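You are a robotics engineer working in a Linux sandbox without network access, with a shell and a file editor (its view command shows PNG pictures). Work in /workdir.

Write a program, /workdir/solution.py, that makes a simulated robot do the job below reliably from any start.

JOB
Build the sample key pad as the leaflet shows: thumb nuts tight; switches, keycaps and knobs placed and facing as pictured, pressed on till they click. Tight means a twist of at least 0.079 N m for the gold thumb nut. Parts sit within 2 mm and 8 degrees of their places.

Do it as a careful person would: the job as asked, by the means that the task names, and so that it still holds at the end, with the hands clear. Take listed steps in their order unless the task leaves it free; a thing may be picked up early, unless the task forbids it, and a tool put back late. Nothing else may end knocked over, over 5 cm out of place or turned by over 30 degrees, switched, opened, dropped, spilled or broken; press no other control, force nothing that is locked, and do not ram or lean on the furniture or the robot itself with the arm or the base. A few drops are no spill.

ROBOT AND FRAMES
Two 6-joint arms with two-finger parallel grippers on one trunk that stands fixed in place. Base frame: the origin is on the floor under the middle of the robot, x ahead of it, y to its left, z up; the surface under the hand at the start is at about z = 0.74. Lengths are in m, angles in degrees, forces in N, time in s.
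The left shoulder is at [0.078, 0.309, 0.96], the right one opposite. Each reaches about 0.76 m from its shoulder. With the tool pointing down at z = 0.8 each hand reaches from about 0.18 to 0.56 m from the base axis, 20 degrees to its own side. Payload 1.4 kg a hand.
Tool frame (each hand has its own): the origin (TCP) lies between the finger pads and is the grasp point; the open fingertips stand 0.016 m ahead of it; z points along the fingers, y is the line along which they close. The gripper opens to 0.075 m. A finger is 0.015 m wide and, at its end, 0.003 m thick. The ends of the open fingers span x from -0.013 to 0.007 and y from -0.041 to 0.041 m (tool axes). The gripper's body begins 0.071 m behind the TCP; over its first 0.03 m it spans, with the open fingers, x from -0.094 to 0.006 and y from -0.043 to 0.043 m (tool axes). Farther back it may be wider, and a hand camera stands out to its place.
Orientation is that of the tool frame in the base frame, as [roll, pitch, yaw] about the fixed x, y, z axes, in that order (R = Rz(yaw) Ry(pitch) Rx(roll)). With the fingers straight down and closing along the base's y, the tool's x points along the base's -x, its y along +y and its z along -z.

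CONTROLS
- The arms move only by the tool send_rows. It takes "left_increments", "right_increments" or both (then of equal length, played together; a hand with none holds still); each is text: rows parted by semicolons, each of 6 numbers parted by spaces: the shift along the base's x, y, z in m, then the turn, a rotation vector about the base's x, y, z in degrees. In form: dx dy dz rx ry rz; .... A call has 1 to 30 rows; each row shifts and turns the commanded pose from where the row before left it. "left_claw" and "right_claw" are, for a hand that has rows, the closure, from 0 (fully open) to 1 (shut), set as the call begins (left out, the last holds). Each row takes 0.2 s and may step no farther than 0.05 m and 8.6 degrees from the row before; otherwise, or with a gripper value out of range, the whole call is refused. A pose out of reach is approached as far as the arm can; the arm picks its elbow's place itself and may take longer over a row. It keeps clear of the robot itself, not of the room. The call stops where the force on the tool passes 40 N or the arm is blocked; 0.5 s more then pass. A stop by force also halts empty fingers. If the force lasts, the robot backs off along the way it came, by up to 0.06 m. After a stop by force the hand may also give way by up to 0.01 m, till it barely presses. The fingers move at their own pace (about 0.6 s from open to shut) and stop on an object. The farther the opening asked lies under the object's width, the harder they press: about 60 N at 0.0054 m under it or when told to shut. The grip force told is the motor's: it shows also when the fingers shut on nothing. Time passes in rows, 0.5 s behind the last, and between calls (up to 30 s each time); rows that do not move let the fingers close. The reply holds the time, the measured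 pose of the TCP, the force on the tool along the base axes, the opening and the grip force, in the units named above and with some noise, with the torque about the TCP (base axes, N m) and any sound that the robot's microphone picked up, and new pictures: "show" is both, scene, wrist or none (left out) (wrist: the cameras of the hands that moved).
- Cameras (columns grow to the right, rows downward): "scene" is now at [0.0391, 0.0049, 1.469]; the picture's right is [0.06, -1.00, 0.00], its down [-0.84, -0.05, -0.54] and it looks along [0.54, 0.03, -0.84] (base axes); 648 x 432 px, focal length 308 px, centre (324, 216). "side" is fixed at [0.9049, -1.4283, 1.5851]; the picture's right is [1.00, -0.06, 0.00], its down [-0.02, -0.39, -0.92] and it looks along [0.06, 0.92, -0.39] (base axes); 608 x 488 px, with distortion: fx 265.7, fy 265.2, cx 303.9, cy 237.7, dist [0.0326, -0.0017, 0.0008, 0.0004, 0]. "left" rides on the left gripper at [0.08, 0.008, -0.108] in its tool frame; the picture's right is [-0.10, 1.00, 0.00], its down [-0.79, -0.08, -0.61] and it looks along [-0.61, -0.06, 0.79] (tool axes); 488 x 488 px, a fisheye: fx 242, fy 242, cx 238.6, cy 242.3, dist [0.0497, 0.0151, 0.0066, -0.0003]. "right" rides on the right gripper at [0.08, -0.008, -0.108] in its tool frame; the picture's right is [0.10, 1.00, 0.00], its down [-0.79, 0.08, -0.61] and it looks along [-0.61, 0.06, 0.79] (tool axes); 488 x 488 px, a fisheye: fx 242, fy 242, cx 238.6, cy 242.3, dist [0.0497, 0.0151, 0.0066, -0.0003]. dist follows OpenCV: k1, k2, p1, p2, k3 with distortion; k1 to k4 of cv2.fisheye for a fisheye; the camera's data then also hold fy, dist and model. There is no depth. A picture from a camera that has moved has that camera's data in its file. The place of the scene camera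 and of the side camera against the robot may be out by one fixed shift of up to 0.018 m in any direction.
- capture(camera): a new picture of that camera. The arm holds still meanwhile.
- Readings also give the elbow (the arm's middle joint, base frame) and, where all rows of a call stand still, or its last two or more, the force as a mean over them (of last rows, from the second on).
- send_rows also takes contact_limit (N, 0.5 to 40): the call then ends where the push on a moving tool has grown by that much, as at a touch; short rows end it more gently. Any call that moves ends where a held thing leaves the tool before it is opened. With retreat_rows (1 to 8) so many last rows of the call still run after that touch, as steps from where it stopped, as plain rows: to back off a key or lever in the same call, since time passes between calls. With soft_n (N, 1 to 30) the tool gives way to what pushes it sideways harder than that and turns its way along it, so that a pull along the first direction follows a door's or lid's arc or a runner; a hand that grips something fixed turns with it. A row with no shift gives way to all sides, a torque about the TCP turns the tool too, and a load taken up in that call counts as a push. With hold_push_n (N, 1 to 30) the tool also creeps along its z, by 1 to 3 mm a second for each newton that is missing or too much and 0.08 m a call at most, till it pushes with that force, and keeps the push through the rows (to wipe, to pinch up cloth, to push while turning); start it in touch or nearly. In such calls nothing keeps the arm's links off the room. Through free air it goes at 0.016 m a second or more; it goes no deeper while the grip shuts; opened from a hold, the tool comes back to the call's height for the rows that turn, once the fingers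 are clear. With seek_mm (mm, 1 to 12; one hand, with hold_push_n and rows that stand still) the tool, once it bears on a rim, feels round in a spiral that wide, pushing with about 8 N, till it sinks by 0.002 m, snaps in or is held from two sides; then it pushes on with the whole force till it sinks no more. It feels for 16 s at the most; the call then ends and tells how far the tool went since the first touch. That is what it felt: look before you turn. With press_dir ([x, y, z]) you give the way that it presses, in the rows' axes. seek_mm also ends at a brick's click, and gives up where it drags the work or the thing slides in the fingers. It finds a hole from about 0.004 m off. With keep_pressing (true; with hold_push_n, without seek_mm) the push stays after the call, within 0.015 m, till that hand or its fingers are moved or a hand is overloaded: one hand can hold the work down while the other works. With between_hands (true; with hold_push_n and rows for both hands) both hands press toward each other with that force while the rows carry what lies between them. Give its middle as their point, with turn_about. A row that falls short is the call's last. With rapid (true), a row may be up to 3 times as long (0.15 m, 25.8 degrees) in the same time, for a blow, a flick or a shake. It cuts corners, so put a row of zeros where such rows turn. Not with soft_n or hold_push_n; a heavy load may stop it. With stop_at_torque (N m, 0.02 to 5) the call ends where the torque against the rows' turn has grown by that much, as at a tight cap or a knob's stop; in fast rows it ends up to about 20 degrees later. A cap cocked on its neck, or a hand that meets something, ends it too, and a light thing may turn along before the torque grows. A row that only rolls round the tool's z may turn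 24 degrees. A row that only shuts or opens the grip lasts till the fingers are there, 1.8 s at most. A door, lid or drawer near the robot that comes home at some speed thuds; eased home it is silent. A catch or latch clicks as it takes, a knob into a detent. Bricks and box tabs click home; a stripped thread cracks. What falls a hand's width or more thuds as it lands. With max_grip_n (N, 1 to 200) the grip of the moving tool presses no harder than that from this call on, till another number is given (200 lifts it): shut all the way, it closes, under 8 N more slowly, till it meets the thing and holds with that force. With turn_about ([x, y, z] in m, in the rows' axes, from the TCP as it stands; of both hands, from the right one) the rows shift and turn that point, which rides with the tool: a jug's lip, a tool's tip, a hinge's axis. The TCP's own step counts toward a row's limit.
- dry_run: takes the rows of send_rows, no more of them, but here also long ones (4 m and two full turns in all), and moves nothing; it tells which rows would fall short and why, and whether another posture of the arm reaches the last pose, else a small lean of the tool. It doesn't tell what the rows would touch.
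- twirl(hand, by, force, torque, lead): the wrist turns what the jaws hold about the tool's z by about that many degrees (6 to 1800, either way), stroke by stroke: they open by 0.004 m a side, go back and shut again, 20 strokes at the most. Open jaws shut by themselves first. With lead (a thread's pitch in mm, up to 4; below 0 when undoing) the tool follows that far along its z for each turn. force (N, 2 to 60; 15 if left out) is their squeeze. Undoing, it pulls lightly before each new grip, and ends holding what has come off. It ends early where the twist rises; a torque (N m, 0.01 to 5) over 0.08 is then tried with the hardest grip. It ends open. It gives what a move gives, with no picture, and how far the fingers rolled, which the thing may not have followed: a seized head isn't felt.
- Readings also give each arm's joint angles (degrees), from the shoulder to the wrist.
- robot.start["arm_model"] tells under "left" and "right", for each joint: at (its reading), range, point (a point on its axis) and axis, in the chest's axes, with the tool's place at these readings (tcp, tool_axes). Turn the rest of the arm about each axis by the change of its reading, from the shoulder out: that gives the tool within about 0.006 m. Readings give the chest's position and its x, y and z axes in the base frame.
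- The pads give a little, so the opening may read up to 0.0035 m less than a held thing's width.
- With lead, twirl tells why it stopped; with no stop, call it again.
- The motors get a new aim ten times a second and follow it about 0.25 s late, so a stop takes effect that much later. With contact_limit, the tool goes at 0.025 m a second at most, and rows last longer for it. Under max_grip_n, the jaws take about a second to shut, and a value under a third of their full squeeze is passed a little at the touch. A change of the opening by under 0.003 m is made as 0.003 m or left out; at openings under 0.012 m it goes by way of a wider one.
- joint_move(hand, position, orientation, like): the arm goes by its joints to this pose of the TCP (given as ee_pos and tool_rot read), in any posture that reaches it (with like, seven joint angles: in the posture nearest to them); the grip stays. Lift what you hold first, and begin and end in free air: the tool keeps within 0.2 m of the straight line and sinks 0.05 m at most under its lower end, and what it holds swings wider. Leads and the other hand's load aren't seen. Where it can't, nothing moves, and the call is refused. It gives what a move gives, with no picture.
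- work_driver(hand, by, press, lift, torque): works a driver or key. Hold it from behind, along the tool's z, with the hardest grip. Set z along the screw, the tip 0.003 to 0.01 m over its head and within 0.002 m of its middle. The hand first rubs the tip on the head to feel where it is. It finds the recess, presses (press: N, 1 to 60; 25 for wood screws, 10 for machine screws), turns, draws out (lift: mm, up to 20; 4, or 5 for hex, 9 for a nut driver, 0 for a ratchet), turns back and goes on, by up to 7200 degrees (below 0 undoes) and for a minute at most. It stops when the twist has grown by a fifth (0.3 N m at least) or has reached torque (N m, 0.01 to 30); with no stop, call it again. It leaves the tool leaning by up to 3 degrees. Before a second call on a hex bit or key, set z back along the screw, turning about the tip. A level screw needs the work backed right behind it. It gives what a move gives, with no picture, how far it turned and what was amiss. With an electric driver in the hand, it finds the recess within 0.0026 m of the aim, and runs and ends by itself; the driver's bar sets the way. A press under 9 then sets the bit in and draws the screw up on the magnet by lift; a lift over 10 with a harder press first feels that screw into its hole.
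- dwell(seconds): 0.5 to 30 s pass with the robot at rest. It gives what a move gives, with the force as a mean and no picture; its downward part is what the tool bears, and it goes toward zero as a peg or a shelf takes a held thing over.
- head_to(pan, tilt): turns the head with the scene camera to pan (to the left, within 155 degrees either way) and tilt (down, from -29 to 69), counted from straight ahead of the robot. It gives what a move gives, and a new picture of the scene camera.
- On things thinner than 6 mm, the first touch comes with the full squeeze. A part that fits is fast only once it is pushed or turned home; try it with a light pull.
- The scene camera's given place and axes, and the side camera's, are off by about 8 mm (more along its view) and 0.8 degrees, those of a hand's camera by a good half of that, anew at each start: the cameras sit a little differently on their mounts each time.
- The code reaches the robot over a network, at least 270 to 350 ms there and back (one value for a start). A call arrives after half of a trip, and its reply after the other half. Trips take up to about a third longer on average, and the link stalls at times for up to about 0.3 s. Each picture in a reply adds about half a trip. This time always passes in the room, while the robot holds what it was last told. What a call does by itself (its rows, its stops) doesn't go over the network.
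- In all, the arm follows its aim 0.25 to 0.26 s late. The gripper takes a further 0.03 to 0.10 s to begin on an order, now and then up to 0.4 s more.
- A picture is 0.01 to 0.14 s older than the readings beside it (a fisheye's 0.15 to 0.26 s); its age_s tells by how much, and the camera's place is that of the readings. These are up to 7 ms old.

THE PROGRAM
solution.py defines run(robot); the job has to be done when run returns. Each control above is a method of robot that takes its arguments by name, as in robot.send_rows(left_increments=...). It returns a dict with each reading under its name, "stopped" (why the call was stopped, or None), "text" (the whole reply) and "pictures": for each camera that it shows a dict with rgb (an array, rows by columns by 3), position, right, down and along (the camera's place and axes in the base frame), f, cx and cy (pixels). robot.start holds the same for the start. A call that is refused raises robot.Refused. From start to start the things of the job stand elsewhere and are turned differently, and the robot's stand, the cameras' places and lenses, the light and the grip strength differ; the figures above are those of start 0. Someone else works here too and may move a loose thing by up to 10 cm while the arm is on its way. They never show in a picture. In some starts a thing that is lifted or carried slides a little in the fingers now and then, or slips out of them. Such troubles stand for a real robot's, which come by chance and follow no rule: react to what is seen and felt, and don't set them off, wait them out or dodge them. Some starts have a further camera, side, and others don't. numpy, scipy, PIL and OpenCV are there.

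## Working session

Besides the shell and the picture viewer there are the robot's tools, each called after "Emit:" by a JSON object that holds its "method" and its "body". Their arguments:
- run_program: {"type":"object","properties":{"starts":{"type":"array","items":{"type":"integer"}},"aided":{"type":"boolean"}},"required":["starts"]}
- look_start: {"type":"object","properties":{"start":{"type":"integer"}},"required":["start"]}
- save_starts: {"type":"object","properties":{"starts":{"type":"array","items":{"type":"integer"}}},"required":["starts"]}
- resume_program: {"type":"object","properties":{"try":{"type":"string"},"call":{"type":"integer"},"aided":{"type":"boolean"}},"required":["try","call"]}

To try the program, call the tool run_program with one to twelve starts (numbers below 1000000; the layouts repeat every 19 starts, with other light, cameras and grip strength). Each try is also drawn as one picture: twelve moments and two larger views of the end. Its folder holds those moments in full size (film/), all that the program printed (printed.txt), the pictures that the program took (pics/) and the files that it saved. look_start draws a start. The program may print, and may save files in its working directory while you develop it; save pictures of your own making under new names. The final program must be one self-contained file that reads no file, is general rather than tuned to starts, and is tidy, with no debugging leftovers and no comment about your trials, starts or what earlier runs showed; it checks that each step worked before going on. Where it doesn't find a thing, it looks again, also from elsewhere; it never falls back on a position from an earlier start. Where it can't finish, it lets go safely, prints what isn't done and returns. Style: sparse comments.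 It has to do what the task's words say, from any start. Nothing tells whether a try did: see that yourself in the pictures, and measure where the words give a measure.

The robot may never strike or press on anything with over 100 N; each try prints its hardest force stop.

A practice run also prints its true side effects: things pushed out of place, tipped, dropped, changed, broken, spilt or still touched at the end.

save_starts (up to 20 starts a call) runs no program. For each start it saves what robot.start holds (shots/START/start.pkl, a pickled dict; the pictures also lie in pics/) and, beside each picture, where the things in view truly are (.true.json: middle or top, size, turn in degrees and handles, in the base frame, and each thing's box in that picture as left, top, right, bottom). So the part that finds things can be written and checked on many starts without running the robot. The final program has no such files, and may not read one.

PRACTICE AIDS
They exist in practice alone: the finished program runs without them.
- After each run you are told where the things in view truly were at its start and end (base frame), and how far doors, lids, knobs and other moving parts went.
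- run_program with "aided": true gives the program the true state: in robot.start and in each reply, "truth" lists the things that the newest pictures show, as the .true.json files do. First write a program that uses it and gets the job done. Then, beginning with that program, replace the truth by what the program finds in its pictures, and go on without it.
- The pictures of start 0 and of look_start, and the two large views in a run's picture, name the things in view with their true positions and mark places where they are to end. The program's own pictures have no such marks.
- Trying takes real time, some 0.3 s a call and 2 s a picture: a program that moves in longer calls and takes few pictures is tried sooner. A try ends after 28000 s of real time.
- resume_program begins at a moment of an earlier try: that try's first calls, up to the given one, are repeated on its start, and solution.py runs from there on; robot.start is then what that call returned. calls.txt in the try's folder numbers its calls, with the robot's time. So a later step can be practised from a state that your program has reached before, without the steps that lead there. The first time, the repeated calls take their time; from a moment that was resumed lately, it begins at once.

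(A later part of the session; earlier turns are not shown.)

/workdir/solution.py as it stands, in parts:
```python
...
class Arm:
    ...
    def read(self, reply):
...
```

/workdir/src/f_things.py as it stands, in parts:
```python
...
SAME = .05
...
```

```bash
cd /workdir; grep -n "SAME" -r src; ls; diff -r src src_055 | head -400
```

```text
src/f_things.py:20:SAME = .05
src/f_things.py:149:        alike = (unlike(around, self.colour) < 9) & (np.hypot(*(around - np.median(body, 0))[:, 1:].T) < SAME)
__pycache__
a1.py
a2.py
a3.py
a4.py
a5.py
an1.py
an10.py
an11.py
an12.py
an2.py
an3.py
an4.py
an5.py
an6.py
an7.py
an8.py
an9.py
build.sh
dev.py
ds.py
dv.py
e.py
e1.py
e2.py
e3.py
e4.py
e5.py
ed.py
exp
exp_head.py
f.sh
final_055.py
fit_base.pkl
fit_board.pkl
fit_plate.pkl
fitdims.py
ft.py
g1.py
geo.py
kin.py
lay.py
lib.py
lib.sh
lib_old.py
lib_prev.py
mk.sh
mkset.py
mod0.py
o1
o1.txt
o2
o2.txt
odd.py
padviews.pkl
pics
pk.py
q1.py
q2.py
q3.py
q4.py
q5.py
q6.py
qs.py
runs
set.pkl
shots
sm.py
small.pkl
solution.py
src
src_043
src_046
src_051
src_054
src_055
src_057
src_058pre
src_old
st.py
start0
t1.py
t10.py
t2.py
t3.py
t4.py
t5.py
t6.py
t7.py
t8.py
t9.py
tab.py
tm.py
tw.py
v
vz.py
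diff -r src/b_shapes.py src_055/b_shapes.py
104c104
< STUDS, SHAFTS, MARKS = (-85, 85), (28, 56), -16.5
---
> STUDS, SHAFTS = (-85, 85), (28, 56)
138c138
<         s.mark(PLATE_THICK, square(14, 7, x, MARKS))
---
>         s.mark(PLATE_THICK, square(14, 7, x, -16.5))
diff -r src/d_arm.py src_055/d_arm.py
34c34
<         self.stopped, self.adrift, self.clicks = False, False, 0
---
>         self.stopped, self.clicks = False, 0
99,101d98
<     def within(self, q):
<         return np.clip(q, *(self.limits + [.005, -.005]).T)
< 
133c130
<         commands, rows, pace = self.within(commands), [], 3 if options.get('rapid') else 1
---
>         rows, pace = [], 3 if options.get('rapid') else 1
159,160c156
<         q = self.within(self.q)
<         T = self.chain(q)[0]
---
>         q, T = self.q, self.chain(self.q)[0]
166d161
<             self.adrift = False
168c163
<             self.adrift = True
---
>             pass
208,210d202
<         if step > .01 and self.adrift:
<             self.resync()
<             self.send(self.lead(way[-1:]) * 2)
diff -r src/f_plan.py src_055/f_plan.py
55,58d54
< def is_black(tints):
<     return tints[..., 0] < -.65
< 
< 
112c108
<     def blobs(self, colour, anywhere, black=False):
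---
>     def blobs(self, colour, anywhere):
115,116d110
<         if black:
<             mask = np.maximum(mask, cv2.dilate(mask, disc(.014)) * is_black(self.tints) * self.seen)
119,121c113,116
<         bare = cv2.blur((is_bare(self.tints) & self.seen).astype(np.float32), (35, 35))
<         peaks &= bare >= np.where(GRID[..., 0] > LEAFLET + .05, .4, 0 if anywhere else .1)
<         return zip(score[peaks], GRID[peaks])
---
>         if not anywhere:
>             peaks &= GRID[..., 0] < LEAFLET + .06
>             peaks &= cv2.blur((is_bare(self.tints) & self.seen).astype(np.float32), (35, 35)) > .1
>         return [(s, np.r_[p, TABLE]) for s, p in zip(score[peaks], GRID[peaks])]
diff -r src/f_things.py src_055/f_things.py
19,21c19
< GRIP_SPOTS = dict(base=(0, -20, 20), board=SHAFTS, plate=(0, -20, 20, -40, 40))
< SAME = .05
< LEANING, TILTS = 10, (22, 45, 70, 92, 115, 140, 160, 180)
---
> GRIP_SPOTS = dict(base=(0, -20, 20), board=SHAFTS, plate=(0, -20, 20))
60c58
<     """A part. T is where it lies (None if unknown or in a hand), on a floor; seat is its place on the base, once fitted."""
---
>     """A part. T is where it lies (None if unknown or in a hand); seat is its place on the base, once fitted."""
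70c68
<         self.floor, self.missed, self.decoys = TABLE, [], []
---
>         self.missed, self.decoys = [], []
77,80d74
<     def foot(self):
<         return np.r_[self.place[:2], self.floor]
< 
<     @property
82c76
<         return not self.long and tilt_of(self.T) > LEANING
---
>         return not self.long and tilt_of(self.T) > 30
86c80
<         if self.kind in ('board', 'plate') or self.tipped or self.floor > TABLE:
---
>         if self.kind in ('board', 'plate') or self.tipped:
91,94d84
<     def misses(self, P):
<         """How often the hand has had trouble with it in this pose."""
<         return sum(close(P, M, 8, 10) for M in self.missed)
< 
107,108c97,98
<     def seen(self, view, fit, floor=None):
<         """Its pose by a fit. A picture hardly tells how far off a small part is, but that lies on its floor."""
---
>     def seen(self, view, fit, floor=TABLE):
>         """Its pose by a fit. A picture hardly tells how far off a small part is, but that lies on the floor given."""
113c103
<         low = (floor or self.floor) - carry(T, self.corners)[:, 2].min()
---
>         low = floor - carry(T, self.corners)[:, 2].min()
124,125c114
<         own = masks[0] | masks[1]
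<         return [tints[mask & shown] for mask in masks] if shown[own].sum() > .5 * own.sum() else None
---
>         return [tints[mask & shown] for mask in masks] if shown[masks[0]].sum() > .5 * masks[0].sum() else None
128c117
<         """The place on the floor under the middle of what shows near the point in its colour, or black."""
---
>         """The place on the bench under the middle of what shows near the point in its colour, or black."""
132c121
<             own = (unlike(tints, self.colour) < 10) | is_black(tints) & (self.kind == 'switch')
---
>             own = (unlike(tints, self.colour) < 10) | (tints[:, 0] < -.7) & (self.kind == 'switch')
136c125
<                 point = eye[:3, 3] + ray * (point[2] + self.middle[2] - eye[2, 3]) / ray[2] - self.middle
---
>                 point = eye[:3, 3] + ray * (TABLE + self.middle[2] - eye[2, 3]) / ray[2] - self.middle
145,150c134,135
<         if self.kind == 'switch' and self.T is not None and tilt_of(self.T) > 120:  # it may show only its black foot
<             body = np.vstack([body] + [TINTS[self.colour]] * 8)
<         if len(body) < 8:
<             return 0
<         alike = (unlike(around, self.colour) < 9) & (np.hypot(*(around - np.median(body, 0))[:, 1:].T) < SAME)
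<         score = fit.quality + .05 - .5 * (unlike(body, self.colour) > 10).mean() - .5 * alike.sum() / (len(alike) + 1)
---
>         score = fit.quality + .05 - .5 * (unlike(body, self.colour) > 10).mean() - \
>             .5 * (unlike(around, self.colour) < 9).sum() / (len(around) + 1)
152c137
<         score -= .04 * (tilt > LEANING) + np.clip(.01 * (abs(tilt - self.rest(tilt)) - 8), 0, .06)
---
>         score -= .04 * (tilt > 30) + .01 * max(0, abs(tilt - self.rest(tilt)) - 8)
154,156c139
<             black = is_black(foot) & (unlike(foot, self.colour) > 10)
<             contrast = 1 - 3 * is_black(around).sum() / (len(around) + 1) * (self.floor == TABLE)
<             score += .1 * min(1, black.sum() / 100) * contrast - .4 * (~black).sum() / (len(foot) + 20)
---
>             not_black = (foot[:, 0] > -.6) | (unlike(foot, self.colour) < 10)
158,162c141,144
<             return score + .2 * (pale.sum() + 2) / (len(stem) + 4) - .1
<         toward = unit(inv(fit.T)[:3, 3])[2]
<         if abs(toward) < .42:
<             return score - .04
<         face = np.dstack([FACE, np.full((23, 23), self.spec.top * (toward > 0))]).reshape(-1, 3)
---
>             return score - .4 * not_black.sum() / (len(foot) + 20) + .2 * (pale.sum() + 2) / (len(stem) + 4) - .1
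>         if tilt > 30 or unit(inv(fit.T)[:3, 3])[2] < .42:
>             return score - .04 - .15 * (tilt > 150)
>         face = np.dstack([FACE, np.full((23, 23), self.spec.top)]).reshape(-1, 3)
167,169d148
<         if toward < 0:  # the socket in its underside shows dark
<             light = np.log(c.sum(1))
<             return score + np.clip(np.median(light) - light[np.hypot(*face[:, :2].T) < 2.1].mean() - .2, -.2, .05)
175c154
<         fit.T = fit.T @ pose(R=rz(90 * np.argmax(match) * (tilt <= LEANING)))
---
>         fit.T = fit.T @ pose(R=rz(90 * np.argmax(match)))
183c162
<             sigma = spread(3, 8) if tilt else spread(3, .3, 8, 1.5)
---
>             sigma = spread(3, 7) if tilt else spread(3, .3, 8, 1.5)
187,188c166
<                 if (tilt_of(view.eye @ fit.T) > LEANING) == bool(tilt) or not fits:
<                     fits.append((self.judge(view, fit), fit))
---
>                 fits.append((self.judge(view, fit), fit))
193c171
<         tipped = not self.long and tilt_of(T) > LEANING
---
>         tipped = not self.long and tilt_of(T) > 30
197c175
<             middle = (place - carry(T, self.corners).min(0)) * UP
---
>             middle = (place[2] - TABLE) * UP
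212,215c190,191
<         across = G[:3, 1]
<         askew = np.cross(across, np.sign(across) * (np.arange(3) == np.abs(across).argmax())) * (self.spec.period == 90)
<         R = turn(unit(askew) * np.arcsin(np.linalg.norm(askew)))
<         return pose(self.middle - R @ self.middle, R) @ G
---
>         askew = np.degrees(np.arctan2(G[1, 1], G[0, 1]))
>         return pose(R=rz(round(askew / self.spec.period) * self.spec.period - askew)) @ G if self.spec.period == 90 else G
diff -r src/g_bench.py src_055/g_bench.py
12,13c12
<     rings = ((16, -5.3, 2.7), (8, -11.4, 4.2), (0, -17.4, 5.6), (-11, -25.6, 7.6), (-20, -29, 11),
<              (-30, -32.7, 14.8), (-40, -45, 18.4), (-50, -58, 22))
---
>     rings = ((16, -5.3, 2.7), (8, -11.4, 4.2), (0, -17.4, 5.6), (-11, -25.6, 7.6), (-30, -32.7, 14.8), (-50, -58, 22))
15c14
<                for x in np.linspace(far, 6.5, 5 if z > -35 else 7) for out in (0, thick) for side in (-1, 1)]
---
>                for x in np.linspace(far, 6.5, 5) for out in (0, thick) for side in (-1, 1)]
111c110
<     def spot_small(self, views, things, least=GOOD, reach=.38, tipped=False, area=None, floor=TABLE):
---
>     def spot_small(self, views, things, least=GOOD, reach=.38, tipped=False, area=None):
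113c112
<         spots, tried, fixed = [], [], []
---
>         spots, tried = [], []
115,123c114,117
<             masked = self.solids(view, [t for t in self.long if t.T is not None and floor == TABLE])
<             plan = Plan(view, floor - TABLE + 7 * MM, masked)
<             spots += [(np.linalg.norm([*xy, floor] - plan.eye[:3, 3]), strength, view, colour, np.r_[xy, floor])
<                       for colour in {t.colour for t in things}
<                       for strength, xy in plan.blobs(colour, least < GOOD or floor > TABLE, tipped and colour in SWITCHES)
<                       if area is None or area[cells(xy)]]
<         if floor > TABLE:
<             fixed = [t.seat[:3, 3] for t in self.small if t.seat is not None] + [[x * MM, MARKS * MM, 0] for x in KEYS]
<             fixed = list(carry(self.base.T, fixed))
---
>             plan = Plan(view, 7 * MM, self.solids(view, [t for t in self.long if t.T is not None]))
>             spots += [(np.linalg.norm(point - plan.eye[:3, 3]), strength, view, colour, point)
>                       for colour in {t.colour for t in things} for strength, point in plan.blobs(colour, least < GOOD)
>                       if area is None or area[cells(point)]]
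128c122
<             others = fixed + [t.place for t in self.small + things if t.T is not None]
---
>             others = [t.place for t in self.small if t.T is not None]
132,133c126
<             thing.floor = floor
<             score, fit = thing.identify(view, point, (0, *TILTS) if tipped else [0])
---
>             score, fit = thing.identify(view, point, thing.spec.rests if tipped else [0])
135c128
<             if score > least and all(apart(p, carry(T, thing.middle)) > .012 for p in others):
---
>             if score > least and all(apart(p, T[:3, 3]) > .012 for p in others):
213c206
<     def spot(self, views, thing, thorough, area=None, floor=TABLE):
---
>     def spot(self, views, thing, thorough):
220c213
<         for least, tipped in product((GOOD, .5)[:1 + thorough], (False, True)):
---
>         for least, tipped in ((GOOD, False), (GOOD, True), (.5, False), (.5, True))[:4 if thorough else 2]:
222c215
<                 self.spot_small(views, [thing], least, .4, tipped, area, floor)
---
>                 self.spot_small(views, [thing], least, .4, tipped)
230c223
<         arm, point = self.spotter(thing.place), thing.foot
---
>         arm, point = self.spotter(thing.place), thing.place * [1, 1, 0] + TABLE * UP
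233c226
<                 score, fit = thing.identify(view, point, TILTS if thing.tipped else [0])
---
>                 score, fit = thing.identify(view, point, thing.spec.rests[1:] if thing.tipped else [0])
254c247
<         """Find a thing: near where it was last, else anywhere on the bench or on the pad, and again from other sides."""
---
>         """Find a thing: near where it was last, else anywhere on the bench, and again from other sides."""
266,270d258
<         if self.plate.seat is not None and self.base.T is not None and not thing.long:
<             top = carry(self.base.T, PLATE_TOP * MM * UP)
<             views = [v for swing in (60, -60) for v in self.look(self.spotter(top), top, swing, 0, .2)]
<             if self.spot(views, thing, True, footprint(carry(self.base.T, self.base.corners), 0), top[2]):
<                 return
293c281
<                 for tilts in ([0], TILTS)[:misses]:
---
>                 for tilts in ([0], thing.spec.rests[1:])[:misses]:
295c283,284
<                         score, fit = max((score, fit), thing.identify(view, thing.foot, tilts), key=lambda f: f[0])
---
>                         score, fit = max((score, fit), thing.identify(view, thing.place * [1, 1, 0] + TABLE * UP, tilts),
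>                                          key=lambda f: f[0])
diff -r src/h_hands.py src_055/h_hands.py
6c6
< FEEL = .007  # how far from its believed height the fingertips feel for the floor
---
> FEEL = .007  # how far from its believed height the fingertips feel for the bench
51a52
>                 missed = sum(close(P, M, 8, 10) for M in thing.missed)
54c55
<                     yield cost + 60 * thing.misses(P), arm, G
---
>                     yield cost + 60 * missed, arm, G
70c71
<         tilt = tilt_of(now) if not thing.long and tilt_of(now) > LEANING else 0
---
>         tilt = tilt_of(now) if not thing.long and tilt_of(now) > 30 else 0
78c79
<                 P = T @ (G if arm.held else thing.squared(G))
---
>                 P = T @ thing.squared(G)
82c83
<                 cost += clash(P) + 60 * thing.misses(P)
---
>                 cost += clash(P)
94,96c95,96
<         turns = [thing.T @ pose(R=rz(a)) for a in range(0, 360, thing.spec.period)]
<         if thing.tipped and tilt_of(thing.T) > 165:  # on its head, it can be rolled over any of its sides
<             thing.rests(min(turns[::1 + len(turns) // 12],
---
>         if thing.tipped and tilt_of(thing.T) > 160:  # on its head, it can be rolled over any of its sides
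>             thing.rests(min((thing.T @ pose(R=rz(a)) for a in range(0, 180, max(thing.spec.period, 45))),
98,99d97
<         elif thing.tipped:
<             thing.rests(min(turns, key=lambda T: T[2, 0]))
139d136
<         thing.missed.append(thing.T @ G)
142c139
<             sink = 0 if floor else fingertip(P, opening) - thing.floor + FEEL
---
>             sink = 0 if floor else fingertip(P, opening) - TABLE + FEEL
144c141
<             if not floor and fingertip(arm.tool(), opening) < thing.floor + FEEL + .002 * attempt:
---
>             if not floor and fingertip(arm.tool(), opening) < TABLE + FEEL:
146c143
<                 thing.T = lifted(thing.T, floor - thing.floor)
---
>                 thing.T = lifted(thing.T, floor - TABLE)
152c149
<                 thing.T = thing.seen(view, fit, floor)
---
>                 thing.T = thing.seen(view, fit, floor or TABLE)
156d152
<                     thing.missed.pop()
159a156
>         thing.missed.append(P)
172c169
<         arm.held, thing.T, thing.floor = thing, None, TABLE
---
>         arm.held, thing.T = thing, None
226d222
<                 thing.missed.append(landing @ inv(arm.hold))
228d223
<                 thing.missed.pop()
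```

```bash
cd /workdir; sed -n 1,30p src/f_things.py; sed -n 138,180p src/f_things.py; cat build.sh
```

```text
# ---------------------------------------------------------------- the parts

ARROW = np.array([[0, -3.4], [1, 0], [0, 3.4]])
SYMBOLS = dict(white=[ARROW * [-4.5, 1] + [x, 0] for x in (0, 4.3)], green=[ARROW * [6.8, 1] - [2.9, 0]],
               orange=[square(2.5, 6.8, x) for x in (-1.95, 1.95)],
               grey=[ARROW * [5.9, 1] - [3.6, 0], square(2, 6.8, 2.7)])
SWITCHES, CAPS = ('red', 'brown', 'blue', 'yellow'), ('white', 'green', 'orange', 'grey')
FACE = np.stack(np.meshgrid(*[np.linspace(-5.5, 5.5, 23)] * 2), -1)
PATCH = np.array(list(product(np.arange(-17, 17.1, 1.1), repeat=2))) * MM
# In mm: the heights of its middle, of the fingertips on it and of its top, and its width where it is gripped.
# In degrees: the turn between grips, and the tilts at which it can lie. In N: its weight.
Kind = namedtuple('Kind', 'middle tips top width period rests weight')
KINDS = dict(base=Kind(7, 2.5, DECK, 50, 180, [0], 5.7), board=Kind(5, 2.2, BOARD_THICK, 12, 90, [0], .3),
             plate=Kind(3, .5, PLATE_THICK, 46, 180, [0], .6), nut=Kind(7.5, .8, 13.8, 13.5, 15, [0, 90, 180], 0),
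             switch=Kind(7.5, 5.5, 10.8, 15.4, 90, [0, 76, 90, 145], 0),
             cap=Kind(5.5, .8, 10.5, 18, 90, [0, 90, 180], 0), knob=Kind(8, .8, 16, 18, 15, [0, 90, 180], 0))
GRIP_SPOTS = dict(base=(0, -20, 20), board=SHAFTS, plate=(0, -20, 20, -40, 40))
SAME = .05
LEANING, TILTS = 10, (22, 45, 70, 92, 115, 140, 160, 180)


def upright(T, z=TABLE):
    return pose([T[0, 3], T[1, 3], z], rz(yaw_of(T)))


def colours(view, T, points):
    """The picture's colours at points of a thing (mm), and whether the hand leaves each in sight."""
    X = carry(T, np.asarray(points, float) * MM)

    def judge(self, view, fit):
        """How well a fit bears out this small part. Turns a keycap's fit the way its symbol points."""
        regions = self.regions(view, fit.T)
        if regions is None or fit.count < 20:
            return 0
        body, foot, stem, around = regions
        if self.kind == 'switch' and self.T is not None and tilt_of(self.T) > 120:  # it may show only its black foot
            body = np.vstack([body] + [TINTS[self.colour]] * 8)
        if len(body) < 8:
            return 0
        alike = (unlike(around, self.colour) < 9) & (np.hypot(*(around - np.median(body, 0))[:, 1:].T) < SAME)
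        score = fit.quality + .05 - .5 * (unlike(body, self.colour) > 10).mean() - .5 * alike.sum() / (len(alike) + 1)
        tilt = tilt_of(view.eye @ fit.T)
        score -= .04 * (tilt > LEANING) + np.clip(.01 * (abs(tilt - self.rest(tilt)) - 8), 0, .06)
        if self.kind == 'switch':
            black = is_black(foot) & (unlike(foot, self.colour) > 10)
            contrast = 1 - 3 * is_black(around).sum() / (len(around) + 1) * (self.floor == TABLE)
            score += .1 * min(1, black.sum() / 100) * contrast - .4 * (~black).sum() / (len(foot) + 20)
            pale = np.hypot(*(stem[:, 1:] - NEUTRAL).T) < .75 * np.median(np.hypot(*(body[:, 1:] - NEUTRAL).T))
            return score + .2 * (pale.sum() + 2) / (len(stem) + 4) - .1
        toward = unit(inv(fit.T)[:3, 3])[2]
        if abs(toward) < .42:
            return score - .04
        face = np.dstack([FACE, np.full((23, 23), self.spec.top * (toward > 0))]).reshape(-1, 3)
        c, shown = colours(view, fit.T, face * ([1, 1, 1] if self.kind == 'cap' else [.7, .7, 1]))
        if shown.mean() < .8:
            return 0
        light = np.log(c[:, 2] + 6)
        if toward < 0:  # the socket in its underside shows dark
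            light = np.log(c.sum(1))
            return score + np.clip(np.median(light) - light[np.hypot(*face[:, :2].T) < 2.1].mean() - .2, -.2, .05)
        if self.kind != 'cap':
            return score + .1 - min(.5, 2.5 * light[shown].std())
        turns = [np.rot90(np.arange(23 * 23).reshape(23, 23), -k).ravel() for k in range(4)]
        match = [np.corrcoef(light[shown], symbol(self.colour)[i][shown])[0, 1]
                 for i in turns[:2 if self.colour == 'orange' else 4]]
        fit.T = fit.T @ pose(R=rz(90 * np.argmax(match) * (tilt <= LEANING)))
        return score + .8 * (np.nan_to_num(max(match)) - .8)

    def identify(self, view, point, tilts):
        """The score and the fit of this small part near the point, however it is turned."""
        fits, eye = [], inv(view.eye)
#!/bin/sh
# build.sh [experiment.py]: with an experiment -> dev build, without -> the final file
sh lib.sh
if [ -n "$1" ]; then cat lib.py dev.py "$1" > solution.py; else cat lib.py src/z_run.py > solution.py; fi
python3 -m py_compile solution.py
```

```bash
cd /workdir; python3 - <<'E'
s=open('src/f_things.py').read()
s=s.replace("SAME = .05\n","")
s=s.replace("np.hypot(*(around - np.median(body, 0))[:, 1:].T) < SAME)","np.hypot(*(around - np.median(body, 0))[:, 1:].T) < .05)")
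open('src/f_things.py','w').write(s)
E
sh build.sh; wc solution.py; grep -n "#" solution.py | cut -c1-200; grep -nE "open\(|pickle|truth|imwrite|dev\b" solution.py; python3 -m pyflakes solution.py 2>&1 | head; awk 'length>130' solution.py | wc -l
```

```text
  2093  12988 101573 solution.py
94:# ---------------------------------------------------------------- shapes (drawn in mm)
274:# ---------------------------------------------------------------- pictures
442:# ---------------------------------------------------------------- arms
578:                step = np.r_[(step[:3] / n).round(4), (step[3:] / n).round(2)]  # the robot keeps no more digits
743:# ---------------------------------------------------------------- calibration
803:# ---------------------------------------------------------------- the bench from above
808:LEAFLET = .65  # beyond this, what is white may be the upright leaflet
810:# Against the bench: log brightness, log red over green, log blue over green.
942:# ---------------------------------------------------------------- the parts
951:# In mm: the heights of its middle, of the fingertips on it and of its top, and its width where it is gripped.
952:# In degrees: the turn between grips, and the tilts at which it can lie. In N: its weight.
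1083:        if self.kind == 'switch' and self.T is not None and tilt_of(self.T) > 120:  # it may show only its black foot
1105:        if toward < 0:  # the socket in its underside shows dark
1160:# ---------------------------------------------------------------- finding things
1466:# ---------------------------------------------------------------- picking up and putting down
1469:FEEL = .007  # how far from its believed height the fingertips feel for the floor
1470:SIGHT = np.linspace([2, 0, 9], [80, 0, -108], 20)[2:17] * MM  # from a part in the fingers to the camera
1558:        if thing.tipped and tilt_of(thing.T) > 165:  # on its head, it can be rolled over any of its sides
1646:        tilt = 3 if thing.spec.period == 90 else .3  # the fingers hide what would tell the tilt of a round part
1694:# ---------------------------------------------------------------- building the key pad
1696:# In mm: the heights on the base at which a part sits home and at which it meets the rim of its place,
1697:# how far off it is set on that rim to feel its height, and how near it has to be to go in.
1702:DOUBT = 3.6  # mm by which a picture may misjudge a height
1703:BENT = np.radians(38)  # an elbow straighter than this is too vague for fitting parts
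1705:TIGHT, WRIST_FRICTION = .079, .065  # N m
1860:        sigma[3] /= 6  # so narrow a thing shows little of its roll
1948:        shy = axes[:, 0] * (kind == 'cap')  # away from the cap before it
2035:        start = start @ pose([(inv(start) @ [*axis, 1])[0] + .001, 0, 0])  # the nut in the middle of the pads
python3.13: No module named pyflakes
0
```

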